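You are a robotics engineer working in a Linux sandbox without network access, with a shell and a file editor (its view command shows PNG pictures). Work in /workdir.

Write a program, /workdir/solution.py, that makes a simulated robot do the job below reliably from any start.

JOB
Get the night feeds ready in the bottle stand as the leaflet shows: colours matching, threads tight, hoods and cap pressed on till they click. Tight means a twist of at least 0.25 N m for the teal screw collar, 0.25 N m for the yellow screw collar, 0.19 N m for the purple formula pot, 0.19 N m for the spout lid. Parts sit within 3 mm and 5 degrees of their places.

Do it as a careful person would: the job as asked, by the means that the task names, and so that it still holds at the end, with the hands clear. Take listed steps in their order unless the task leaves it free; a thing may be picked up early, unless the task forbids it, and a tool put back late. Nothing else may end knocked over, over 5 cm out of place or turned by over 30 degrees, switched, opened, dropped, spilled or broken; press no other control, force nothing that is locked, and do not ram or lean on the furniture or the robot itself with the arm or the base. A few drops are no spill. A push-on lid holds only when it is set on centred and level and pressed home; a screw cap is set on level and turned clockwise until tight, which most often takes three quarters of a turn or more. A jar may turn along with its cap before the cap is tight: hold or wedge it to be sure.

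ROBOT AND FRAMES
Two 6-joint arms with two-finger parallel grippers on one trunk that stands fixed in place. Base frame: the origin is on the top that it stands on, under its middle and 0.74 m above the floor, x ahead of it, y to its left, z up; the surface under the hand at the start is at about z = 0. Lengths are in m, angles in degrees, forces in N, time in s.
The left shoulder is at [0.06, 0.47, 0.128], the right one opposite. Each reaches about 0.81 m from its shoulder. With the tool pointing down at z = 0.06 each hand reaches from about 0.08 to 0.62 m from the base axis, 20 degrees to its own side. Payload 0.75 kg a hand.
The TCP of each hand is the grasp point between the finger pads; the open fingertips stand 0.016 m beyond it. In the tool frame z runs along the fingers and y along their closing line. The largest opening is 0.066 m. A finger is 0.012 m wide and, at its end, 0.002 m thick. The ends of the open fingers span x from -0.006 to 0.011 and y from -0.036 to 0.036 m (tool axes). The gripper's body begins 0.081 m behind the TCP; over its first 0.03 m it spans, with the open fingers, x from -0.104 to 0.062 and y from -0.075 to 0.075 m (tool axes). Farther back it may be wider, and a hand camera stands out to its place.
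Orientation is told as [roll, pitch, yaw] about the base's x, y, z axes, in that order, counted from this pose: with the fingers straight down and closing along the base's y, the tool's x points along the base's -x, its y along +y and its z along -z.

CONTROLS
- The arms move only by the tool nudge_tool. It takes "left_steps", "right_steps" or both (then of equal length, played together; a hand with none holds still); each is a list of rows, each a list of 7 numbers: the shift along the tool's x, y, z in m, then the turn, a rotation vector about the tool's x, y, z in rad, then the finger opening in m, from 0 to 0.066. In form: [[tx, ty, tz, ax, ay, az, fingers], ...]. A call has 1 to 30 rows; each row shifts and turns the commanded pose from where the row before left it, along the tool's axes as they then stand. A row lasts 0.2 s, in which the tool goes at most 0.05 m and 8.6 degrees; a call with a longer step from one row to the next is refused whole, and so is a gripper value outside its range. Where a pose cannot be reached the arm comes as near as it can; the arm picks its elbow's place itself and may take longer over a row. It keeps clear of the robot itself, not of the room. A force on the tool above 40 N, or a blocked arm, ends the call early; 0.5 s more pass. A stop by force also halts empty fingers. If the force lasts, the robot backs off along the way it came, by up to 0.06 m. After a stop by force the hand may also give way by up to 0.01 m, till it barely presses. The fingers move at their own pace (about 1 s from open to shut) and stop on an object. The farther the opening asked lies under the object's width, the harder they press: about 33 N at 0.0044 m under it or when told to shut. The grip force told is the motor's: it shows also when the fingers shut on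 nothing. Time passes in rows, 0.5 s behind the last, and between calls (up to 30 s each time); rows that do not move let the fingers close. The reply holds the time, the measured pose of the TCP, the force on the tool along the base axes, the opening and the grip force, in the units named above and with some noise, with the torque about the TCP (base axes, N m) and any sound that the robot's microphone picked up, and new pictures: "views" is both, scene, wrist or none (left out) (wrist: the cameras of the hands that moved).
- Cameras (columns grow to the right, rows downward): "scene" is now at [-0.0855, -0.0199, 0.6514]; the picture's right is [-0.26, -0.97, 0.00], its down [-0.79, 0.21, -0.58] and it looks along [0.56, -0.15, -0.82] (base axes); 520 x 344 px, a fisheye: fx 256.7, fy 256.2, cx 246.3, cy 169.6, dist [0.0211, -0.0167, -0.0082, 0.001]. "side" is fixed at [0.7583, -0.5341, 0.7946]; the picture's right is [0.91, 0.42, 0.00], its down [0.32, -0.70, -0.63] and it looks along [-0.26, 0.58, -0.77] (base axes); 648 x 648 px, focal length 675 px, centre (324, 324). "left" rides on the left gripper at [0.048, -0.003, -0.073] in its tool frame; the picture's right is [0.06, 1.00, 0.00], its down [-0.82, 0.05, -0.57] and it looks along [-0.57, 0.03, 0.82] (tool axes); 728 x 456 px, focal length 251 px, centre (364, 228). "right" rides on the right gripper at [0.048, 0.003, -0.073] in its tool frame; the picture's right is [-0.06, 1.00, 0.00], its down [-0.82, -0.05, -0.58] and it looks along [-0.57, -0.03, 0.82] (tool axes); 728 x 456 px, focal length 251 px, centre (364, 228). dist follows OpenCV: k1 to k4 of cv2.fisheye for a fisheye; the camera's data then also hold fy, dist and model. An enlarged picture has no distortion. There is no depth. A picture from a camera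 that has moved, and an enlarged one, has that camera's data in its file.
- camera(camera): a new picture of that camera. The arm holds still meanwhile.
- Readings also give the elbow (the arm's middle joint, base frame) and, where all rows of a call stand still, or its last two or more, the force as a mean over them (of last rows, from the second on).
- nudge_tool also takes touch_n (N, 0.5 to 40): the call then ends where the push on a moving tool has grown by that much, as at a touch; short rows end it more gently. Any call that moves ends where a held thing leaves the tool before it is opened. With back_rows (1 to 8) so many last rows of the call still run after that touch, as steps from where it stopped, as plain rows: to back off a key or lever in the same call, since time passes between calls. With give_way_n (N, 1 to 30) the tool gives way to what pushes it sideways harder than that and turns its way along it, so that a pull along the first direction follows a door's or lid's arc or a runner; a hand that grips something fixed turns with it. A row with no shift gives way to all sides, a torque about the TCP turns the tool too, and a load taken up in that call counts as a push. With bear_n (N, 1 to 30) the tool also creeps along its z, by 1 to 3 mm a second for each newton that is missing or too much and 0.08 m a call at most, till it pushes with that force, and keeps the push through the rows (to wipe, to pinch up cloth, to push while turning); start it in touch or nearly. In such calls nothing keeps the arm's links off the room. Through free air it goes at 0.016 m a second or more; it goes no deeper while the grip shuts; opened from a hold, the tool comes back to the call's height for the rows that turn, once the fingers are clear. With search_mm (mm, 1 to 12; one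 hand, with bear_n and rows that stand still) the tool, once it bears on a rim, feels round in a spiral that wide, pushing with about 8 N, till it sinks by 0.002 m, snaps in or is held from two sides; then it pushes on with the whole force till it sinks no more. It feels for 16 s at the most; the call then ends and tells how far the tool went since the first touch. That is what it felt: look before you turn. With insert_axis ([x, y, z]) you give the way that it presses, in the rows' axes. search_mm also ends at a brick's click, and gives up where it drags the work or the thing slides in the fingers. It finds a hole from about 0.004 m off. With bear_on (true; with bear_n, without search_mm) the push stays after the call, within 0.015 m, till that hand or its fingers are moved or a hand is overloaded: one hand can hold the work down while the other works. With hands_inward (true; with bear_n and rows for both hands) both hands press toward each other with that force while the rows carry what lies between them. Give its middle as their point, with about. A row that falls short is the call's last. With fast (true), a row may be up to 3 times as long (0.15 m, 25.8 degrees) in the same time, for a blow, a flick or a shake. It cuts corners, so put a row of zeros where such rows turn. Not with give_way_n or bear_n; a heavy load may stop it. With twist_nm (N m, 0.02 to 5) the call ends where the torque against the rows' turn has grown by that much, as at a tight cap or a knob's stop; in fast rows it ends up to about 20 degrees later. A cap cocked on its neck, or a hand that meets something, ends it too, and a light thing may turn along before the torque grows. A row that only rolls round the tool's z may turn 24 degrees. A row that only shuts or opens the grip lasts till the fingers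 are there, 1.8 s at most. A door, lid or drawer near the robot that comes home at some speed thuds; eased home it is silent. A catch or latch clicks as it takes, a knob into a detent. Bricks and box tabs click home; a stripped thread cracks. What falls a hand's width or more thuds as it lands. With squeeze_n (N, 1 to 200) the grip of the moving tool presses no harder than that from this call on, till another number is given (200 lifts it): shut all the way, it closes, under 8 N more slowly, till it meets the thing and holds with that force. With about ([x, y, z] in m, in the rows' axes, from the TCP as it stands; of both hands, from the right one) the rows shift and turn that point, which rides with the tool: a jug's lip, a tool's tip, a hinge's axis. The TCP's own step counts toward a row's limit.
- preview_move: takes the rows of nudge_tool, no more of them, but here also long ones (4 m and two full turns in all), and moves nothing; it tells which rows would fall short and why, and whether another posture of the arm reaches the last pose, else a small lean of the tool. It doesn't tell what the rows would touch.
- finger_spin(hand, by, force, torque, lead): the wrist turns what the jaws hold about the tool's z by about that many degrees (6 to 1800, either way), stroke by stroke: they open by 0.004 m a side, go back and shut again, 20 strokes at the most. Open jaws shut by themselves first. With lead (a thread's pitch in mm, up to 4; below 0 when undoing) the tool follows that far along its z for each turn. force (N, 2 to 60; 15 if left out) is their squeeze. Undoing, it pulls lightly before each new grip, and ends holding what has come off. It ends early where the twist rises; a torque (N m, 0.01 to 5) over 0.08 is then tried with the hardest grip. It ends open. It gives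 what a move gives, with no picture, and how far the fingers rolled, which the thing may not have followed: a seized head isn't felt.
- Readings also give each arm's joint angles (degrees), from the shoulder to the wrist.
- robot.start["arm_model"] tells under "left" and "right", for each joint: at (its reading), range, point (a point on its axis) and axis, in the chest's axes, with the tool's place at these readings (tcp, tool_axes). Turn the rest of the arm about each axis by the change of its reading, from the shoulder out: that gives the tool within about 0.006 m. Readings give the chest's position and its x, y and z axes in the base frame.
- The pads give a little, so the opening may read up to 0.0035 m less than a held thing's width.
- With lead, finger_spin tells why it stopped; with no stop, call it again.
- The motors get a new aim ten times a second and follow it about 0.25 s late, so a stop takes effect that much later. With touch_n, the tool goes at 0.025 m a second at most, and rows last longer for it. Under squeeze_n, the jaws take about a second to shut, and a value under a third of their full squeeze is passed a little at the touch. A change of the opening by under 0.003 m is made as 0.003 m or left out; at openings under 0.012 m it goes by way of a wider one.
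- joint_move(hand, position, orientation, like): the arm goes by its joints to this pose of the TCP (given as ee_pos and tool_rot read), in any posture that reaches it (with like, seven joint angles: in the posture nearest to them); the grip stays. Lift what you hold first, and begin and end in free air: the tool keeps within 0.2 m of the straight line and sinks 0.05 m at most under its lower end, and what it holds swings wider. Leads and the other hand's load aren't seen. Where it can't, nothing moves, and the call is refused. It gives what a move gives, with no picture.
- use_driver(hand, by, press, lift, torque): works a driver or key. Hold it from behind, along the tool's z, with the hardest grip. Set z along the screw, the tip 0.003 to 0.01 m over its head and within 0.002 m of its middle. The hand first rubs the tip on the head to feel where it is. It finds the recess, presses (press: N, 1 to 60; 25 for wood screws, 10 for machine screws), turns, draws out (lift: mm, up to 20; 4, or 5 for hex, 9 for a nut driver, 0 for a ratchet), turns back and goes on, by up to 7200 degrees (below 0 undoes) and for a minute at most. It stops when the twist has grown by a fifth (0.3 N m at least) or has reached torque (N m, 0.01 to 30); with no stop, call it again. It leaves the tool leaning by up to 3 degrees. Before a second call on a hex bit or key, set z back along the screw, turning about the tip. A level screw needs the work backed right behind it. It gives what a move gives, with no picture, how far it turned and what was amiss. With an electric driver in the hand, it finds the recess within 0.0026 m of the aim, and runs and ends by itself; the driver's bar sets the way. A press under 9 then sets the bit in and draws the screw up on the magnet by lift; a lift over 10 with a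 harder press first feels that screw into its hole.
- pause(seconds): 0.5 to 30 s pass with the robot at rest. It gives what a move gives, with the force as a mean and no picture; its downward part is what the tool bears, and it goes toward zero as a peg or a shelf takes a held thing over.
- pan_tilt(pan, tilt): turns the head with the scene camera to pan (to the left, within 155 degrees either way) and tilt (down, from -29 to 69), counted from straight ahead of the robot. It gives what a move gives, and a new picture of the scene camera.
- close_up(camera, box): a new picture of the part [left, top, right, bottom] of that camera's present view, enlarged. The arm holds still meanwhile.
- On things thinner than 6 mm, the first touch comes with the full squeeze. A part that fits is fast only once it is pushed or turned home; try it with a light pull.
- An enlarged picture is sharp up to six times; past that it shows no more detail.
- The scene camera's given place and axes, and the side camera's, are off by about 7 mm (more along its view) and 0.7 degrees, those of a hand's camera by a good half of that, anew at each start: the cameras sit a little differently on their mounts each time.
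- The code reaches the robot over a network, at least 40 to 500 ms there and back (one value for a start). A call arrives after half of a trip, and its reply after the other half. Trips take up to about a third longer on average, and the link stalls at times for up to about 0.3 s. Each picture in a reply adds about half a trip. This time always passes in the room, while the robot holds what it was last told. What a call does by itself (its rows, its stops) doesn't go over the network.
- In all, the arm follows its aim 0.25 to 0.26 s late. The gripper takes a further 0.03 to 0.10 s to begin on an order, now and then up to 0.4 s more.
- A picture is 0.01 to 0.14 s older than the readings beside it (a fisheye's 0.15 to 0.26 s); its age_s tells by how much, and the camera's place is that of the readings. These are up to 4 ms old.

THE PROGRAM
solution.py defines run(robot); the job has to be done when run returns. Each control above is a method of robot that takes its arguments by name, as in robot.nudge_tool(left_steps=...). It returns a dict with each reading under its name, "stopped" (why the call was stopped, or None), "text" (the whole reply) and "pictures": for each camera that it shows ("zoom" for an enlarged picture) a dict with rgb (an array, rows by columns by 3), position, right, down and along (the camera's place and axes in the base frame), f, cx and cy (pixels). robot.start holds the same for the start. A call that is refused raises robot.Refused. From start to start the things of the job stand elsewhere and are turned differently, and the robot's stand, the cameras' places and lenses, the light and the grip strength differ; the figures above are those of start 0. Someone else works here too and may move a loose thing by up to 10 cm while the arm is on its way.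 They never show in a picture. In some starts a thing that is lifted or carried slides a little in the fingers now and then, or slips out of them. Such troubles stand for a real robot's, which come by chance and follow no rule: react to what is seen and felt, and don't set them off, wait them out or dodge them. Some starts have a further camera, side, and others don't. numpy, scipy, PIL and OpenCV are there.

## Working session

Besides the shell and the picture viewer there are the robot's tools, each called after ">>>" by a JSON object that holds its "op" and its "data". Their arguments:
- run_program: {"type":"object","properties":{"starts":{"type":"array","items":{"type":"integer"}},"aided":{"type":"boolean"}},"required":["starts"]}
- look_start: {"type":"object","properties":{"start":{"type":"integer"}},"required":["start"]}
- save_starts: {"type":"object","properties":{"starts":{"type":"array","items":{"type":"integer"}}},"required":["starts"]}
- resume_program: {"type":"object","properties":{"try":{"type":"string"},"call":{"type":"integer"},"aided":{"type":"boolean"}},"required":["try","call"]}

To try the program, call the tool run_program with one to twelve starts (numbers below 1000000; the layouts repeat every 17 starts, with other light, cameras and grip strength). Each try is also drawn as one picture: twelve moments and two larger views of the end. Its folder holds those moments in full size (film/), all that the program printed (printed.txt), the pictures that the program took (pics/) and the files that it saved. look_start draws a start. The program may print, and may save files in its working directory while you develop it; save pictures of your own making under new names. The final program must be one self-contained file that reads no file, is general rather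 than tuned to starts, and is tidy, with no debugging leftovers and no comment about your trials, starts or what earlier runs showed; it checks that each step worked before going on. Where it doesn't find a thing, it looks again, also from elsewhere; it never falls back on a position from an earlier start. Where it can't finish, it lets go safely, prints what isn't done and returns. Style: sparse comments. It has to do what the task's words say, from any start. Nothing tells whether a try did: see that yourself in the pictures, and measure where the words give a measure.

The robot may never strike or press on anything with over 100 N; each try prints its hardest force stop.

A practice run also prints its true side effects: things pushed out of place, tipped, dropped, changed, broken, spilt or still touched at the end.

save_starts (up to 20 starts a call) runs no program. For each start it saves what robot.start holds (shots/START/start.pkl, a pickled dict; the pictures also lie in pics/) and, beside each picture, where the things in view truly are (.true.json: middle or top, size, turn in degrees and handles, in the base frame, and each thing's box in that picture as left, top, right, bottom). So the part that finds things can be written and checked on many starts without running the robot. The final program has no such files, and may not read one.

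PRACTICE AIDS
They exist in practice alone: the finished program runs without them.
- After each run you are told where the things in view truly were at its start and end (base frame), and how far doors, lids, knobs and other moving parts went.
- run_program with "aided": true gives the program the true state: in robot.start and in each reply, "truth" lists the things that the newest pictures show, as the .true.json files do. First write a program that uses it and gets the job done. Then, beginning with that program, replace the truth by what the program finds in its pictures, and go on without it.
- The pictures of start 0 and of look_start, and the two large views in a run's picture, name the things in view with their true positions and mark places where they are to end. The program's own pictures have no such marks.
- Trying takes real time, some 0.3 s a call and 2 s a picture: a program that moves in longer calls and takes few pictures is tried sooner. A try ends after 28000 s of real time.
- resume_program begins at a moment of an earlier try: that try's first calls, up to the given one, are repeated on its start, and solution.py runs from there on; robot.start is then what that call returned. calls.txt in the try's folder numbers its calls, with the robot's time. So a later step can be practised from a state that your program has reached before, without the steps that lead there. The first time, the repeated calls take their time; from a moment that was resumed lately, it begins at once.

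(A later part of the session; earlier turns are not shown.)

```bash
cd /workdir && ls -la . src dev && wc -l src/*.py && cat dev/build.sh
```

```text
.:
total 112
drwxr-xr-x  8 agent agent  4096 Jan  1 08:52 .
drwxr-xr-x 22 root  root   4096 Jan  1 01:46 ..
drwxr-xr-x  2 agent agent  4096 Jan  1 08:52 dev
drwxr-xr-x  2 agent agent  4096 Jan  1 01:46 pics
drwxr-xr-x 34 agent agent  4096 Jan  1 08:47 runs
drwxr-xr-x 19 agent agent  4096 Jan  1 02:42 shots
-rw-r--r--  1 agent agent 75400 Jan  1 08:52 solution.py
drwxr-xr-x  2 agent agent  4096 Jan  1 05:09 src
drwxr-xr-x  3 agent agent  4096 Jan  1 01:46 start0

dev:
total 18352
drwxr-xr-x 2 agent agent    4096 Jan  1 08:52 .
drwxr-xr-x 8 agent agent    4096 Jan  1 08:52 ..
-rwxr-xr-x 1 agent agent     671 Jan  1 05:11 build.sh
-rw-r--r-- 1 agent agent  490125 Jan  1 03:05 cal0.pkl
-rw-r--r-- 1 agent agent    1878 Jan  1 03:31 col.py
-rw-r--r-- 1 agent agent     605 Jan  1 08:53 d1.txt
-rw-r--r-- 1 agent agent    4151 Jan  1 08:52 dry.py
-rw-r--r-- 1 agent agent    2044 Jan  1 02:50 e1.py
-rw-r--r-- 1 agent agent     672 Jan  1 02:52 e2.py
-rw-r--r-- 1 agent agent    1559 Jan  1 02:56 e3.py
-rw-r--r-- 1 agent agent    1536 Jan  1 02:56 e3m.py
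-rw-r--r-- 1 agent agent    1266 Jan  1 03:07 e4m.py
-rw-r--r-- 1 agent agent    1209 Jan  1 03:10 e5m.py
-rw-r--r-- 1 agent agent     760 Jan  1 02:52 ecommon.py
-rw-r--r-- 1 agent agent    3710 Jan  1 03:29 fing.py
-rw-r--r-- 1 agent agent     866 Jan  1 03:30 fing2.py
-rw-r--r-- 1 agent agent    5267 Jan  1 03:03 fit0.py
-rw-r--r-- 1 agent agent    5127 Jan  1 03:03 geom.py
-rw-r--r-- 1 agent agent     732 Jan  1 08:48 hm.py
-rw-r--r-- 1 agent agent    2146 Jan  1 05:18 j.py
-rw-r--r-- 1 agent agent    1507 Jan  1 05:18 j2.py
-rw-r--r-- 1 agent agent    1249 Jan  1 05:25 j3.py
-rw-r--r-- 1 agent agent    3353 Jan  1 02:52 kin.py
-rw-r--r-- 1 agent agent    1279 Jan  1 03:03 logs.py
-rw-r--r-- 1 agent agent 2485355 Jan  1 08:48 m.png
-rw-r--r-- 1 agent agent 2475724 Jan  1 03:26 m2.png
-rw-r--r-- 1 agent agent     543 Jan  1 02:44 mont.py
-rwxr-xr-x 1 agent agent     147 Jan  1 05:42 n.sh
-rw-r--r-- 1 agent agent  457512 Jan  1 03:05 o0.png
-rw-r--r-- 1 agent agent  410336 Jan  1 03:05 o1.png
-rw-r--r-- 1 agent agent  443745 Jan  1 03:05 o10.png
-rw-r--r-- 1 agent agent  380245 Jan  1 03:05 o11.png
-rw-r--r-- 1 agent agent  393117 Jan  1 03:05 o12.png
-rw-r--r-- 1 agent agent  353837 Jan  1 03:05 o13.png
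-rw-r--r-- 1 agent agent  410448 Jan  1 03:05 o14.png
-rw-r--r-- 1 agent agent  400214 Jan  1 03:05 o15.png
-rw-r--r-- 1 agent agent  439748 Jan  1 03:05 o2.png
-rw-r--r-- 1 agent agent  364812 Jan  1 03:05 o3.png
-rw-r--r-- 1 agent agent  390414 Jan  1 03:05 o4.png
-rw-r--r-- 1 agent agent  353843 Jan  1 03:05 o5.png
-rw-r--r-- 1 agent agent  387694 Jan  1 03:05 o6.png
-rw-r--r-- 1 agent agent  334400 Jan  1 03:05 o7.png
-rw-r--r-- 1 agent agent  453635 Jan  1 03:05 o8.png
-rw-r--r-- 1 agent agent  387709 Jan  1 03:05 o9.png
-rw-r--r-- 1 agent agent    1097 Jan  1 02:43 overview.py
-rw-r--r-- 1 agent agent    2851 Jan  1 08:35 pair.py
-rw-r--r-- 1 agent agent     742 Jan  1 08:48 pair2.py
-rw-r--r-- 1 agent agent    1365 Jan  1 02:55 plot.py
-rw-r--r-- 1 agent agent    6117 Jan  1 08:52 rec.py
-rw-r--r-- 1 agent agent    5565 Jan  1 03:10 refine.py
-rw-r--r-- 1 agent agent    1011 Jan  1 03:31 shapes0.py
-rw-r--r-- 1 agent agent 3445130 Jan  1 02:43 side0.png
-rw-r--r-- 1 agent agent 3114212 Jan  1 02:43 side1.png
-rw-r--r-- 1 agent agent   75400 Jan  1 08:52 sol.py
-rw-r--r-- 1 agent agent   81517 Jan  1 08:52 solrec.py
-rw-r--r-- 1 agent agent     499 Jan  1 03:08 t.py
-rw-r--r-- 1 agent agent    2837 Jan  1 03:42 t1.py
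-rw-r--r-- 1 agent agent    2307 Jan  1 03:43 t2.py
-rw-r--r-- 1 agent agent    1287 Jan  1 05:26 v.py
-rw-r--r-- 1 agent agent     746 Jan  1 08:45 why.py
-rw-r--r-- 1 agent agent     605 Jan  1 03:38 x1.py
-rw-r--r-- 1 agent agent     371 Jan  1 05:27 x2.py
-rw-r--r-- 1 agent agent    1123 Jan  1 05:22 x3.py
-rw-r--r-- 1 agent agent    1436 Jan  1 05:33 x4.py
-rw-r--r-- 1 agent agent    2614 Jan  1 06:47 x5.py
-rw-r--r-- 1 agent agent    1890 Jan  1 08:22 x6.py
-rw-r--r-- 1 agent agent    1020 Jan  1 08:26 x7.py
-rw-r--r-- 1 agent agent    1689 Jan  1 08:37 x8.py
-rw-r--r-- 1 agent agent     881 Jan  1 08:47 x9.py
-rw-r--r-- 1 agent agent     978 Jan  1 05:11 xs.py
-rw-r--r-- 1 agent agent     911 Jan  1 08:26 xt.py

src:
total 96
drwxr-xr-x 2 agent agent  4096 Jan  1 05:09 .
drwxr-xr-x 8 agent agent  4096 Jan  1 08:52 ..
-rw-r--r-- 1 agent agent  5417 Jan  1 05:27 a_geometry.py
-rw-r--r-- 1 agent agent  7305 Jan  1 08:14 b_shapes.py
-rw-r--r-- 1 agent agent 13971 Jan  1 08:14 c_vision.py
-rw-r--r-- 1 agent agent 14594 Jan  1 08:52 d_world.py
-rw-r--r-- 1 agent agent  9993 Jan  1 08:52 e_arm.py
-rw-r--r-- 1 agent agent 11672 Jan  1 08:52 f_plan.py
-rw-r--r-- 1 agent agent 12448 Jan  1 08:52 g_hands.py
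  167 src/a_geometry.py
  128 src/b_shapes.py
  263 src/c_vision.py
  282 src/d_world.py
  217 src/e_arm.py
  205 src/f_plan.py
  261 src/g_hands.py
 1523 total
#!/bin/bash
# build.sh final | [RESUME="run label"] build.sh extra1.py extra2.py ...
cd /workdir; if [ "$1" = final ]; then cat src/[a-z]_*.py > solution.py; else (cat src/[a-z]_*.py dev/rec.py; for f in "$@"; do cat dev/$f; done) > solution.py; fi
if [ -n "$RESUME" ]; then python - $RESUME <<'P'
import sys,pickle,base64
st=pickle.load(open(f'runs/{sys.argv[1]}/states.pkl','rb'))[sys.argv[2]]
open('solution.py','a').write(f"\nSTATE={base64.b64encode(pickle.dumps(st))!r}\n"); print('resume at call',st[0])
P
fi
cat src/[a-z]_*.py > dev/sol.py; cat src/[a-z]_*.py dev/rec.py > dev/solrec.py; python -m py_compile solution.py && rm -rf __pycache__ && wc -l solution.py
```

```bash
cd /workdir && cat src/a_geometry.py src/b_shapes.py
```

```text
"""Assembles the night feed set in the bottle stand, in the order of the leaflet."""
import itertools
import math

import cv2
import numpy as np
from scipy.spatial.distance import cdist
from scipy.spatial.transform import Rotation

# ---------------------------------------------------------------- geometry

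MM = 0.001
DEG = math.pi / 180
UP = np.array([0.0, 0.0, 1.0])
R_DOWN = np.diag([-1.0, 1.0, -1.0])


def norm(v):
    return np.linalg.norm(v, axis=-1)


def unit(v):
    return v / np.maximum(norm(v), 1e-12)[..., None]


def rot(v):
    v = np.array(v, float)
    return Rotation.from_rotvec(v.reshape(-1, 3)).as_matrix().reshape(v.shape + (3,))


def rot_about(axis, angle):
    angle = np.asarray(angle, float)
    i, j = (axis + 1) % 3, (axis + 2) % 3
    R = np.zeros(angle.shape + (3, 3))
    R[..., axis, axis] = 1
    R[..., i, i] = R[..., j, j] = np.cos(angle)
    R[..., j, i] = np.sin(angle)
    R[..., i, j] = -R[..., j, i]
    return R


def pose(R=np.eye(3), p=(0, 0, 0)):
    p = np.asarray(p, float)
    T = np.zeros(np.broadcast_shapes(R.shape[:-2], p.shape[:-1]) + (4, 4))
    T[..., :3, :3], T[..., :3, 3], T[..., 3, 3] = R, p, 1
    return T


def inv(T):
    R = np.swapaxes(T[..., :3, :3], -1, -2)
    return pose(R, -(R @ T[..., :3, 3:])[..., 0])


def apply(T, points):
    return points @ np.swapaxes(T[..., :3, :3], -1, -2) + T[..., None, :3, 3]


def moved(T, shift):
    return pose(T[..., :3, :3], T[..., :3, 3] + shift)


def motion(x):
    """The pose for a shift and a rotation vector; offset() is its inverse."""
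    return pose(rot(x[..., 3:]), x[..., :3])


def offset(T):
    turn = Rotation.from_matrix(T[..., :3, :3].reshape(-1, 3, 3)).as_rotvec()
    return np.concatenate([T[..., :3, 3], turn.reshape(T.shape[:-2] + (3,))], -1)


def align(a, b):
    """The least rotation that takes direction a to direction b."""
    v = np.cross(a, b)
    axis = unit(v) if norm(v) > 1e-9 else np.array([1.0, 0.0, 0.0])
    return rot(axis * math.atan2(norm(v), a @ b))


def blend(A, B, shares):
    shares = np.asarray(shares, float)[..., None]
    return pose(A[:3, :3] @ rot(shares * offset(inv(A) @ B)[3:]), A[:3, 3] + shares * (B - A)[:3, 3])


def spun(T, angle):
    return T @ pose(rot_about(2, angle))


def spun_like(T, other):
    """The pose T, turned about its own z to lie as near to the other as it can."""
    return pose(align(other[:3, 2], T[:3, 2]) @ other[:3, :3], T[:3, 3])


def along(T, distance):
    return moved(T, distance * T[..., :3, 2])


def tilt_of(T):
    return np.arccos(np.clip(T[..., 2, 2], -1, 1))


def lean(azimuth, tilt):
    """Tool axes with the fingers tilted from straight down toward the azimuth, camera below."""
    return rot_about(2, azimuth) @ rot_about(1, -np.asarray(tilt)) @ R_DOWN


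# ---------------------------------------------------------------- kinematics

UPPER_ARM, FOREARM, HAND, ELBOW_BEND = 0.30585, 0.30, 0.1997, math.atan2(0.05955, 0.3)
JOINT_LOW = DEG * np.array([-120, -90, 24, -115, 12, -168])
JOINT_HIGH = DEG * np.array([120, 66, 165, 115, 120, 168])
MIRROR = {"left": np.array([-1, 1, 1, -1, 1, -1]), "right": np.ones(6)}


def chain(q):
    """Elbow, wrist, the six joint axes and the tool pose, from the shoulder."""
    frames = [rot_about(2, q[..., 0])]
    for j, axis in enumerate((1, 1, 2, 1, 2), 1):
        frames.append(frames[-1] @ rot_about(axis, q[..., j]))
    elbow = frames[1] @ (UPPER_ARM * np.array([math.sin(ELBOW_BEND), 0, math.cos(ELBOW_BEND)]))
    wrist = elbow + FOREARM * frames[2][..., 2]
    axes = np.stack([F[..., axis] for F, axis in zip(frames, (2, 1, 1, 2, 1, 2))], -2)
    return elbow, wrist, axes, pose(frames[5], wrist + HAND * frames[5][..., 2])


def fk(q):
    return chain(q)[3]


def ik(T):
    """Joint angles with the elbow up; a pose out of reach gets a straight elbow."""
    x, y, z = np.moveaxis(T[..., :3, 3] - HAND * T[..., :3, 2], -1, 0)
    cosine = (x * x + y * y + z * z - UPPER_ARM ** 2 - FOREARM ** 2) / (2 * UPPER_ARM * FOREARM)
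    fold = np.arccos(np.clip(cosine, -1, 1))
    q0 = np.arctan2(y, x)
    rise = np.arctan2(FOREARM * np.sin(fold), UPPER_ARM + FOREARM * np.cos(fold))
    q1 = np.arctan2(np.hypot(x, y), z) - rise - ELBOW_BEND
    q2 = fold + ELBOW_BEND
    M = rot_about(1, -q1 - q2) @ rot_about(2, -q0) @ T[..., :3, :3]
    return np.stack([q0, q1, q2, np.arctan2(M[..., 1, 2], M[..., 0, 2]), tilt_of(M),
                     np.arctan2(M[..., 2, 1], -M[..., 2, 0])], -1)


def leeway(q):
    return np.minimum(q - JOINT_LOW, JOINT_HIGH - q).min(-1)


def mileage(path):
    """Distance gone at each point of a path of joint angles, with turns counted as well."""
    shifts = norm(np.diff(fk(path)[:, :3, 3], axis=0))
    return np.r_[0, np.cumsum(np.maximum(shifts, 0.2 * np.abs(np.diff(path, axis=0)).max(1)))]


def jacobian(q):
    elbow, wrist, axes, T = chain(q)
    pivots = np.array([np.zeros(3), np.zeros(3), elbow, wrist, wrist, wrist])
    return np.vstack([np.cross(axes, T[:3, 3] - pivots).T, axes.T])


def droop(q):
    """How far gravity turns each soft joint past its aim."""
    elbow, wrist, _, T = chain(q)
    out = np.stack([np.cos(q[..., 0]), np.sin(q[..., 0]), 0 * q[..., 0]], -1)
    re, rw, rt = [(p * out).sum(-1) for p in (elbow, wrist, T[..., :3, 3])]
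    return DEG * np.stack([0 * re, re + 1.25 * rw + 0.75 * rt, 1.45 * (rt - re),
                           0 * re, 0.08 + 1.2 * (rt - rw), 0 * re], -1)


# ---------------------------------------------------------------- the parts

class Shape:
    """A solid of revolution. Its rows (radius mm, height mm, flags) run outward along the foot,
    up the outside and in over the top. 'e' marks a visible crease; 'x' gives the following
    strip another colour than the part's."""

    def __init__(self, rows):
        self.points = MM * np.array([row[:2] for row in rows], float)
        flags = [row[2] if len(row) > 2 else "" for row in rows]
        self.crease = np.array(["e" in f for f in flags])
        self.own = np.array(["x" not in f for f in flags[:-1]])
        step = np.diff(self.points, axis=0)
        self.length = norm(step)
        self.normal = np.c_[step[:, 1], -step[:, 0]] / self.length[:, None]
        self.radius, self.height = self.points.max(0)
        self.middle = UP * self.height / 2
        self.bound = math.hypot(self.radius, self.height / 2)
        outer = self.normal[:, 0] > 1e-3
        low, high = self.points[:-1][outer], self.points[1:][outer]
        self.drums = np.c_[np.maximum(low[:, 0], high[:, 0]), low[:, 1], high[:, 1]]
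        levels = np.r_[0.0, np.linspace(0, self.height, 2 + int(self.height / 0.02)),
                       self.drums[self.drums[:, 0].argmax(), 1]]
        radii = [self.radius_at(z) for z in levels]
        radii[0] /= 2
        a = np.arange(10) * math.pi / 5
        self.skin = np.vstack([np.c_[r * np.cos(a), r * np.sin(a), z + 0 * a]
                               for r, z in zip(radii, levels)])

    def radius_at(self, z):
        r, low, high = self.drums.T
        return r[(low - MM <= z) & (z <= high + MM)].max(initial=0)

    def distance(self, points):
        """Signed distance of points (own frame) from the filled solid."""
        r, z = norm(points[:, :2])[:, None], points[:, 2:]
        radius, low, high = self.drums.T
        dr, dz = r - radius, np.maximum(low - z, z - high)
        outside = np.hypot(np.maximum(dr, 0), np.maximum(dz, 0))
        return (outside + np.minimum(np.maximum(dr, dz), 0)).min(1)

    def cast(self, eye, rays):
        """Depth and strip of the nearest hit of each ray (own frame)."""
        p, (nr, nz) = self.points[:-1], self.normal.T
        k = nr * p[:, 0] + nz * (p[:, 1] - eye[2])
        dx, dy, dz = rays[:, 0:1], rays[:, 1:2], rays[:, 2:3]
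        a = nr ** 2 * (dx * dx + dy * dy) - (nz * dz) ** 2
        b = nr ** 2 * (dx * eye[0] + dy * eye[1]) + k * nz * dz
        c = nr ** 2 * (eye[:2] @ eye[:2]) - k ** 2
        with np.errstate(all="ignore"):
            root = np.where(np.abs(nr) < 1e-6, 0.0, np.sqrt(b * b - a * c))
            t = np.stack([(-b - root) / a, (-b + root) / a])
            x, y, z = eye[0] + t * dx, eye[1] + t * dy, eye[2] + t * dz - p[:, 1]
            r = np.hypot(x, y)
            run, off = z * nr - (r - p[:, 0]) * nz, z * nz + (r - p[:, 0]) * nr
            hit = ((t > 0) & (run >= 0) & (run <= self.length) & (np.abs(off) < 1e-6)
                   & (nr * (x * dx + y * dy) + nz * dz * r < 0))
        t = np.where(hit, t, np.inf).min(0)
        return t.min(1), t.argmin(1)

    def edges(self, eye, step):
        """Points and tangents of the outline and the creases as seen from the eye (own frame)."""
        p, n = self.points, self.normal
        rho, phi = max(norm(eye[:2]), 1e-6), math.atan2(eye[1], eye[0])
        facing = n[:, 1] * (eye[2] - p[:-1, 1]) - n[:, 0] * p[:-1, 0]
        points, tangents = [], []
        for i, (r, z) in enumerate(p):
            before, after = max(i - 1, 0), min(i, len(n) - 1)
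            if r < 1e-4 or not (self.own[before] or self.own[after]):
                continue
            count = max(12, int(2 * math.pi * r / step))
            a = (np.arange(count) + 0.5) * 2 * math.pi / count
            f0, f1 = [n[k, 0] * rho * np.cos(a) + facing[k] for k in (before, after)]
            convex = n[before, 0] * n[after, 1] - n[before, 1] * n[after, 0] > -1e-9
            keep = (f0 * f1 < 0) & convex
            if self.crease[i] or self.own[before] != self.own[after]:
                keep |= (f0 > 0) & (f1 > 0)
            a = a[keep] + phi
            points.append(np.c_[r * np.cos(a), r * np.sin(a), z + 0 * a])
            tangents.append(np.c_[-np.sin(a), np.cos(a), 0 * a])
        for i in np.nonzero((n[:, 0] > 1e-3) & self.own)[0]:
            cosine, count = -facing[i] / (n[i, 0] * rho), int(self.length[i] / step + 0.6)
            if abs(cosine) >= 1 or count == 0:
                continue
            r, z = (p[i] + (np.arange(count)[:, None] + 0.5) / count * (p[i + 1] - p[i])).T
            for a in (phi + math.acos(cosine), phi - math.acos(cosine)):
                c, s = math.cos(a), math.sin(a)
                points.append(np.c_[r * c, r * s, z])
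                tangents.append(np.tile([-n[i, 1] * c, -n[i, 1] * s, n[i, 0]], (count, 1)))
        return np.vstack(points), np.vstack(tangents)


SHAPES = {kind: Shape(rows) for kind, rows in {
    "ring": [(28, 0), (31.9, 0), (31.9, 19.6), (28.9, 19.6), (27.7, 18.4, "e"), (27.7, 0.1, "x"),
             (0, 0.1)],
    "peg": [(0, 0), (8, 0), (8, 35, "e"), (4.5, 35, "x"), (4.5, 1, "x"), (0, 1)],
    "bottle": [(0, 0, "x"), (24, 0, "x"), (27, 3, "x"), (27, 23.1), (27, 31.2, "x"), (27, 64.3),
               (27, 73.3, "x"), (27, 76, "x"), (25, 81, "x"), (20, 86, "x"), (20, 100, "x"),
               (18, 100, "x"), (18, 86, "x"), (0, 3)],
    "vent": [(0, 0), (2, 0), (3.8, 4), (3.8, 62), (14, 62), (16.5, 66), (16.5, 68.5), (21, 68.5),
             (21, 71), (11.5, 71), (11.5, 79.4), (9.9, 81), (0, 81)],
    "teat": [(12, 0), (21, 0), (21, 2.6), (15.4, 2.6), (15.4, 12.3), (13.6, 18.2), (7.4, 23.7),
             (5.1, 28.2), (5.1, 30.5), (5.8, 35.3), (3.5, 40), (0, 40)],
    "collar": [(22, 0), (27.7, 0), (27.7, 11.4), (24.4, 11.4), (24.4, 19, "e"), (16.1, 19, "e"),
               (16.1, 17)],
    "hood": [(25, 0), (28, 0), (28, 32.4), (25.4, 45.1), (18.1, 52.3), (13, 53.5), (0, 54)],
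    "base pot": [(0, 0), (27, 0), (27, 42, "e"), (24.7, 42, "e"), (24.7, 20, "x"), (0, 27)],
    "top pot": [(0, 0), (23, 0), (23, 8), (27, 8), (27, 50, "e"), (24.5, 50, "e"), (24.5, 29, "x"),
                (0, 35)],
    "lid": [(0, 0, "x"), (23, 0, "x"), (23, 8, "x"), (27, 8.1), (27, 18.2, "e"), (18.7, 24.6),
            (10.4, 31), (10.4, 38, "e"), (7.5, 38, "e"), (7.5, 28)],
    "cap": [(11, 0), (14, 0), (14, 14.4), (12.6, 16), (0, 16)],
}.items()}

# Windows of hue (middle, half width), saturation and brightness, with the trays at grey 110.
COLOURS = {
    "teal": (181, 20, 0.33, 2, 22, 999), "yellow": (43.5, 9, 0.55, 2, 40, 999),
    "pink": (351, 18, 0.30, 0.85, 30, 999), "purple": (274, 32, 0.25, 2, 20, 999),
    "orange": (24, 8, 0.66, 2, 50, 999), "blue": (214, 16, 0.40, 2, 25, 999),
    "cream": (46, 7, 0.16, 0.47, 70, 999), "white": (0, 999, -1, 0.17, 135, 999),
    "grey": (0, 999, -1, 0.19, -99, 150), "shaded cream": (42, 14, 0.10, 0.62, 40, 999),
    "shaded white": (0, 999, -1, 0.30, 40, 999), "wood": (33, 12, 0.22, 0.7, 30, 999),
    "shaded teal": (184, 30, 0.14, 2, 2, 999), "shaded purple": (270, 45, 0.13, 2, 2, 999),
    "shaded yellow": (45, 12, 0.42, 2, 12, 999), "shaded pink": (348, 24, 0.18, 0.9, 10, 999),
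    "shaded blue": (214, 22, 0.25, 2, 5, 999), "shaded orange": (22, 11, 0.5, 2, 15, 999),
}
```

```bash
cd /workdir && cat src/c_vision.py
```

```text
# ---------------------------------------------------------------- pictures

# One finger in the tool frame, y counted from its half of the opening.
FINGER_OUTLINE = MM * np.array([[16.8, 23, -30], [7.5, 3.3, 16.1], [7.5, 0, 16.1], [-1.9, 0, 16.1],
                                [-25.3, 6.5, -48]])
FINGER_HULL = np.vstack([FINGER_OUTLINE, MM * np.array([
    [32, 7, -48], [32, 32, -48], [-27, 7, -52], [-27, 32, -52], [25, 8, -68], [25, 32, -68],
    [-20, 8, -72], [-20, 32, -72]])])


def fingers(points, gap):
    return [(points + [0, gap / 2, 0]) * [1, side, 1] for side in (-1, 1)]


def ramp(x):
    return np.clip(x + 0.5, 0, 1)


class Picture:
    def __init__(self, data, camera):
        self.camera = camera
        self.f = float(data["f"])
        self.centre = np.array([data["cx"], data["cy"]], float) - 0.5
        u, _, vt = np.linalg.svd(np.array([data["right"], data["down"], data["along"]], float).T)
        self.told = pose(u @ vt, data["position"])
        self.image = cv2.GaussianBlur((data["rgb"] * camera.balance).astype(np.float32), (0, 0), 0.7)
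        self.hsv = cv2.cvtColor(cv2.GaussianBlur(self.image, (0, 0), 0.6), cv2.COLOR_RGB2HSV)
        self.size = np.array(self.image.shape[1::-1])
        self.covered = np.zeros(self.image.shape[:2], np.float32)
        self.gap = math.inf
        self.mount = np.eye(4)
        self.maps = {}

    def view(self, x):
        return self.camera.view(x, self.told)

    def project(self, points):
        return self.centre + self.f * points[..., :2] / np.maximum(points[..., 2:], 2 * MM)

    def rays(self, uv):
        return np.concatenate([(uv - self.centre) / self.f, np.ones(uv.shape[:-1] + (1,))], -1)

    def inside(self, uv, margin=0):
        return np.all((uv >= margin) & (uv <= self.size - 1 - margin), -1)

    def sample(self, layer, uv):
        if not len(uv):
            return np.zeros(uv.shape[:-1] + layer.shape[2:])
        flat = uv.astype(np.float32).reshape(len(uv), -1, 2)
        found = cv2.remap(layer, flat, None, cv2.INTER_LINEAR, borderMode=cv2.BORDER_REPLICATE)
        return found.reshape(uv.shape[:-1] + layer.shape[2:])

    def likeness(self, colour):
        """How well each pixel matches the colour, from 0 to 1."""
        if colour not in self.maps:
            hue, width, s0, s1, v0, v1 = COLOURS[colour]
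            h, s, v = np.moveaxis(self.hsv, -1, 0)
            self.maps[colour] = (ramp((width - np.abs((h - hue + 180) % 360 - 180)) / (0.35 * width))
                                 * ramp((s - s0) / 0.1) * ramp((s1 - s) / 0.1)
                                 * ramp((v - v0) / 20) * ramp((v1 - v) / 20)).astype(np.float32)
        return self.maps[colour]

    def cover_fingers(self, mount, gap):
        self.mount, self.gap = mount, gap
        for hull in fingers(FINGER_HULL, gap):
            uv = np.clip(self.project(apply(inv(mount), hull)), -9999, 9999).astype(np.int32)
            cv2.fillConvexPoly(self.covered, cv2.convexHull(uv), 1.0)
        self.covered = cv2.dilate(self.covered, np.ones((7, 7)))

    def behind_fingers(self, points):
        between = np.abs(apply(self.mount, points)[:, 1]) < self.gap / 2 - 2 * MM
        return (self.sample(self.covered, self.project(points)) > 0.5) & ~between

    def pixel_rates(self, points, normals):
        """Pixels gained along the normals for a shift of the points (camera frame)."""
        depth = points[:, 2:]
        return self.f / depth * np.c_[normals, -(normals * points[:, :2]).sum(1) / depth[:, 0]]

    def normals(self, points, tangents):
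        t = unit(self.project(points + 1e-4 * tangents) - self.project(points))
        return np.c_[t[:, 1], -t[:, 0]]


def white_balance(pictures):
    """Gains that make the trays, the least coloured part of the work area, a grey of 110."""
    grid = np.mgrid[0.36:0.65:0.005, -0.42:0.46:0.005, 0:1].reshape(3, -1).T
    pixels = []
    for picture in pictures:
        points = apply(inv(picture.told), grid)
        uv = picture.project(points)
        uv = uv[picture.inside(uv) & (points[:, 2] > 0.05) & (norm(points) < 1.1)]
        pixels.append(picture.sample(picture.image, uv)[picture.sample(picture.covered, uv) < 0.5])
    pixels = np.vstack(pixels)
    pixels = pixels[pixels.max(1) > 0.45 * np.median(pixels.max(1))]
    saturation = 1 - pixels.min(1) / pixels.max(1)
    return 110 / np.median(pixels[saturation <= np.quantile(saturation, 0.2)], 0)


def find_mount(picture, nominal, gap):
    """The hand camera's true pose in the tool frame, from the outline of the black fingers."""
    points, tangents = [], []
    for side, corners in zip((-1, 1), fingers(FINGER_OUTLINE, gap)):
        for a, count, end in ((0, 24, 0.95), (2, 6, 0.85), (3, 24, 0.7)):
            edge = corners[a + 1] - corners[a]
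            points.append(corners[a] + np.linspace(0.1, end, count)[:, None] * edge)
            tangents.append(np.tile(-side * edge, (count, 1)))
    points, tangents = np.vstack(points), np.vstack(tangents)
    prior = np.diag(1 / np.r_[[3.5 * MM] * 3, [0.3 * DEG] * 3] ** 2)
    brightness, x = picture.image.max(-1), np.zeros(6)
    for reach in (30, 25, 20, 12, 8, 5, 3, 2, 2):
        view = inv(nominal @ motion(x))
        seen = apply(view, points)
        uv, normals = picture.project(seen), picture.normals(seen, tangents @ view[:3, :3].T)
        t = np.arange(-reach - 2, reach + 2.1, 0.5)
        line = picture.sample(brightness, uv[:, None] + t[:, None] * normals[:, None])
        rise = (line[:, 6:-2] - line[:, 2:-6]) * (line[:, :-8] < 75)
        best = rise.argmax(1)
        error, strength = t[4:-4][best], np.clip(rise.max(1) / 25, 0, 1)
        rates = picture.pixel_rates(seen, normals)
        J, sigma, step = -np.c_[rates, np.cross(seen, rates)], max(reach / 4, 0.7), np.zeros(6)
        for _ in range(5):
            weight = strength / (sigma ** 2 + (error - J @ step) ** 2)
            step = np.linalg.solve(prior + J.T @ (J * weight[:, None]), J.T @ (weight * error) - prior @ x)
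        x += step
    return nominal @ motion(x), np.mean(strength * (np.abs(error) < 1.1))


def nearest_hits(rays, bodies):
    """For each ray the depth, the body and whether its own colour shows; bodies are (thing, pose)."""
    depth, who = np.full(len(rays), np.inf), np.full(len(rays), -1)
    own, directions = np.zeros(len(rays), bool), unit(rays)
    for k, (thing, A) in enumerate(bodies):
        shape = thing.shape
        middle = A[:3, :3] @ shape.middle + A[:3, 3]
        near = np.nonzero(middle @ middle - (directions @ middle) ** 2 < 1.04 * shape.bound ** 2)[0]
        if len(near):
            t, strip = shape.cast(inv(A)[:3, 3], rays[near] @ A[:3, :3])
            front = t < depth[near]
            depth[near[front]], who[near[front]], own[near[front]] = t[front], k, shape.own[strip[front]]
    return depth, who, own


def in_view(picture, shape, A):
    middle = A[:3, :3] @ shape.middle + A[:3, 3]
    return middle[2] > 0.03 and picture.inside(picture.project(middle), -shape.bound * picture.f / middle[2])


class Outline:
    """The edges of a thing that should show in a picture. Normals point away from its colour."""

    def __init__(self, picture, thing, A, others):
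        self.picture, self.colour = picture, thing.colour
        distance = norm(A[:3, :3] @ thing.shape.middle + A[:3, 3])
        points, tangents = thing.shape.edges(inv(A)[:3, 3], max(3.5 * distance / picture.f, 1.3 * MM))
        seen = apply(A, points)
        uv, normals = picture.project(seen), picture.normals(seen, tangents @ A[:3, :3].T)
        aside = np.maximum(0.4 * MM * picture.f / np.maximum(seen[:, 2:], MM), 0.6) * normals
        bodies = [(thing, A)] + others
        hits = nearest_hits(picture.rays(np.vstack([uv - aside, uv + aside, uv])), bodies)
        depth, who, own = [layer.reshape(3, -1) for layer in hits]
        alike = own & np.array([other.colour == thing.colour for other, _ in bodies])[who]
        keep = (picture.inside(uv, 4) & (seen[:, 2] > 0.02) & (depth[2] > seen[:, 2] - 1.5 * MM)
                & ((who == 0) & own)[:2].any(0) & ~picture.behind_fingers(seen))
        normals[alike[1] & ~alike[0]] *= -1
        self.points, self.uv, self.normals = points[keep], uv[keep], normals[keep]
        self.outer = ~(alike[0] & alike[1])[keep]

    def candidates(self, reach):
        """Offsets and strengths of the edges that lie along each normal."""
        picture, n = self.picture, self.normals
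        t = np.arange(-reach - 3, reach + 4.0)
        line = self.uv[:, None] + t[:, None] * n[:, None]
        band = line[:, :, None] + np.c_[-n[:, 1], n[:, 0]][:, None, None] * np.array([[-1.2], [0], [1.2]])
        rgb = picture.sample(picture.image, band).mean(2)
        shade = "shaded " + self.colour if "shaded " + self.colour in COLOURS else self.colour
        loose, like = [picture.sample(picture.likeness(c), band).mean(2) for c in (shade, self.colour)]
        within, beyond = np.maximum(loose[:, :-6], loose[:, 1:-5]), np.minimum(like[:, 6:], like[:, 5:-1])
        slope = norm(rgb[:, 2:] - rgb[:, :-2])[:, 2:-2] / 2
        contrast = (slope / (0.03 * rgb.max(-1)[:, 3:-3] + 2)) ** 2
        outer = within * (1 - (0.3 if self.colour == "grey" else 0.95) * beyond)
        strength = np.where(self.outer[:, None], outer, 0.4 * within * beyond) * contrast / (1 + contrast)
        a, b, c = slope[:, :-2], slope[:, 1:-1], slope[:, 2:]
        between = np.clip(0.5 * (a - c) / np.minimum(a - 2 * b + c, -1e-6), -0.5, 0.5)
        return t[4:-4] + between, strength[:, 1:-1] * (b >= a) * (b > c) * picture.inside(line[:, 4:-4], 1)

    def best_shift(self, spread):
        """The shift of the whole outline, within this covariance, that best parts its colour off."""
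        reach = np.minimum(3.5 * np.sqrt(np.diag(spread)), 90)
        step = max(1.5, reach.max() / 25)
        shifts = np.mgrid[-reach[0]:reach[0]:step, -reach[1]:reach[1]:step].reshape(2, -1).T
        like = cv2.GaussianBlur(self.picture.likeness(self.colour), (0, 0), step / 2)
        some = np.nonzero(self.outer)[0][::1 + self.outer.sum() // 80]
        uv, n = self.uv[some, None] + shifts, (1 + step) * self.normals[some, None]
        score = (self.picture.sample(like, uv - n) - self.picture.sample(like, uv + n)).mean(0)
        return shifts[np.argmax(score - 0.01 * (shifts @ np.linalg.inv(spread) * shifts).sum(1))]


class Sighting:
    """A thing's pose in the camera frame, fitted to its edges from a guess with a covariance.
    H and g give the cost of small moves from that pose, support the share of edges found."""

    def __init__(self, picture, thing, guess, spread, others):
        self.A, self.support, self.edges, self.shown = guess, 0.0, 0, 0.0
        line = Outline(picture, thing, guess, others)
        self.edges = line.outer.sum()
        if self.edges < 10:
            return
        x, middle = np.zeros(6), np.tile(line.points.mean(0), (2, 1))
        J = self.rates(picture, middle, np.eye(2))
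        pixels = J @ spread @ J.T + np.eye(2)
        if np.trace(pixels) > 4.0 ** 2 and thing.colour != "grey":
            x = spread @ J.T @ np.linalg.solve(pixels, line.best_shift(pixels))
        width = np.clip(math.sqrt(np.trace(pixels)), 2.0, 0.04 * np.ptp(line.uv, axis=0).max() + 1.5)
        for width in np.geomspace(width, 1.1, 2 + int(width > 2.5) + int(width > 4.5)):
            self.A = guess @ motion(x)
            line = Outline(picture, thing, self.A, others)
            if line.outer.sum() < 10:
                return
            offsets, strength = line.candidates(int(2.5 * width + 3))
            for _ in range(4):
                self.A = guess @ motion(x)
                now = ((picture.project(apply(self.A, line.points)) - line.uv) * line.normals).sum(1)
                error = offsets - now[:, None]
                match = strength * np.exp(-0.5 * (error / width) ** 2)
                found = match.sum(1)
                error, found = (match * error).sum(1) / (found + 1e-9), found / (found + 0.15)
                J, weight = self.rates(picture, line.points, line.normals), found / width ** 2
                self.H, self.g = J.T @ (J * weight[:, None]), J.T @ (weight * error)
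                x = np.linalg.solve(np.eye(6) + spread @ self.H, spread @ (self.g + self.H @ x))
        self.edges, self.support = line.outer.sum(), found[line.outer].mean()
        self.line = line

    def rates(self, picture, points, normals):
        rates = picture.pixel_rates(apply(self.A, points), normals) @ self.A[:3, :3]
        return np.c_[rates, np.cross(points, rates)]


def match_colour(picture, thing, A, like, others, reach):
    """Slides the thing's coloured area over the picture: the best score and its shift in pixels."""
    shape = thing.shape
    middle = A[:3, :3] @ shape.middle + A[:3, 3]
    radius = shape.bound * picture.f * norm(middle) / middle[2] ** 2
    step = radius / 22
    half, slide = 26, int(reach * picture.f / middle[2] / step) + 1

    def grid(n):
        return picture.project(middle) + step * np.mgrid[-n:n + 1, -n:n + 1][::-1].transpose(1, 2, 0)

    _, _, own = nearest_hits(picture.rays(grid(half).reshape(-1, 2)), [(thing, A)])
    own = own.reshape(2 * half + 1, -1).astype(np.float32)
    around = cv2.dilate(own, np.ones((9, 9))) - cv2.dilate(own, np.ones((2, 2)))
    uv = grid(half + slide)
    depth, _, _ = nearest_hits(picture.rays(uv.reshape(-1, 2)), others)
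    free = ((depth.reshape(uv.shape[:2]) > middle[2]) & picture.inside(uv)
            & (picture.sample(picture.covered, uv) < 0.5)).astype(np.float32)
    seen = picture.sample(like, uv) * free
    hit, shown, spill = [cv2.matchTemplate(a, b, cv2.TM_CCORR) for a, b in
                         ((seen, own), (free, own), (seen, around))]
    score = hit / (0.75 * shown + 0.25 * own.sum() + 1.5 * spill + 1)
    row, column = np.unravel_index(score.argmax(), score.shape)
    return score[row, column], step * (np.array([column, row]) - slide)
```

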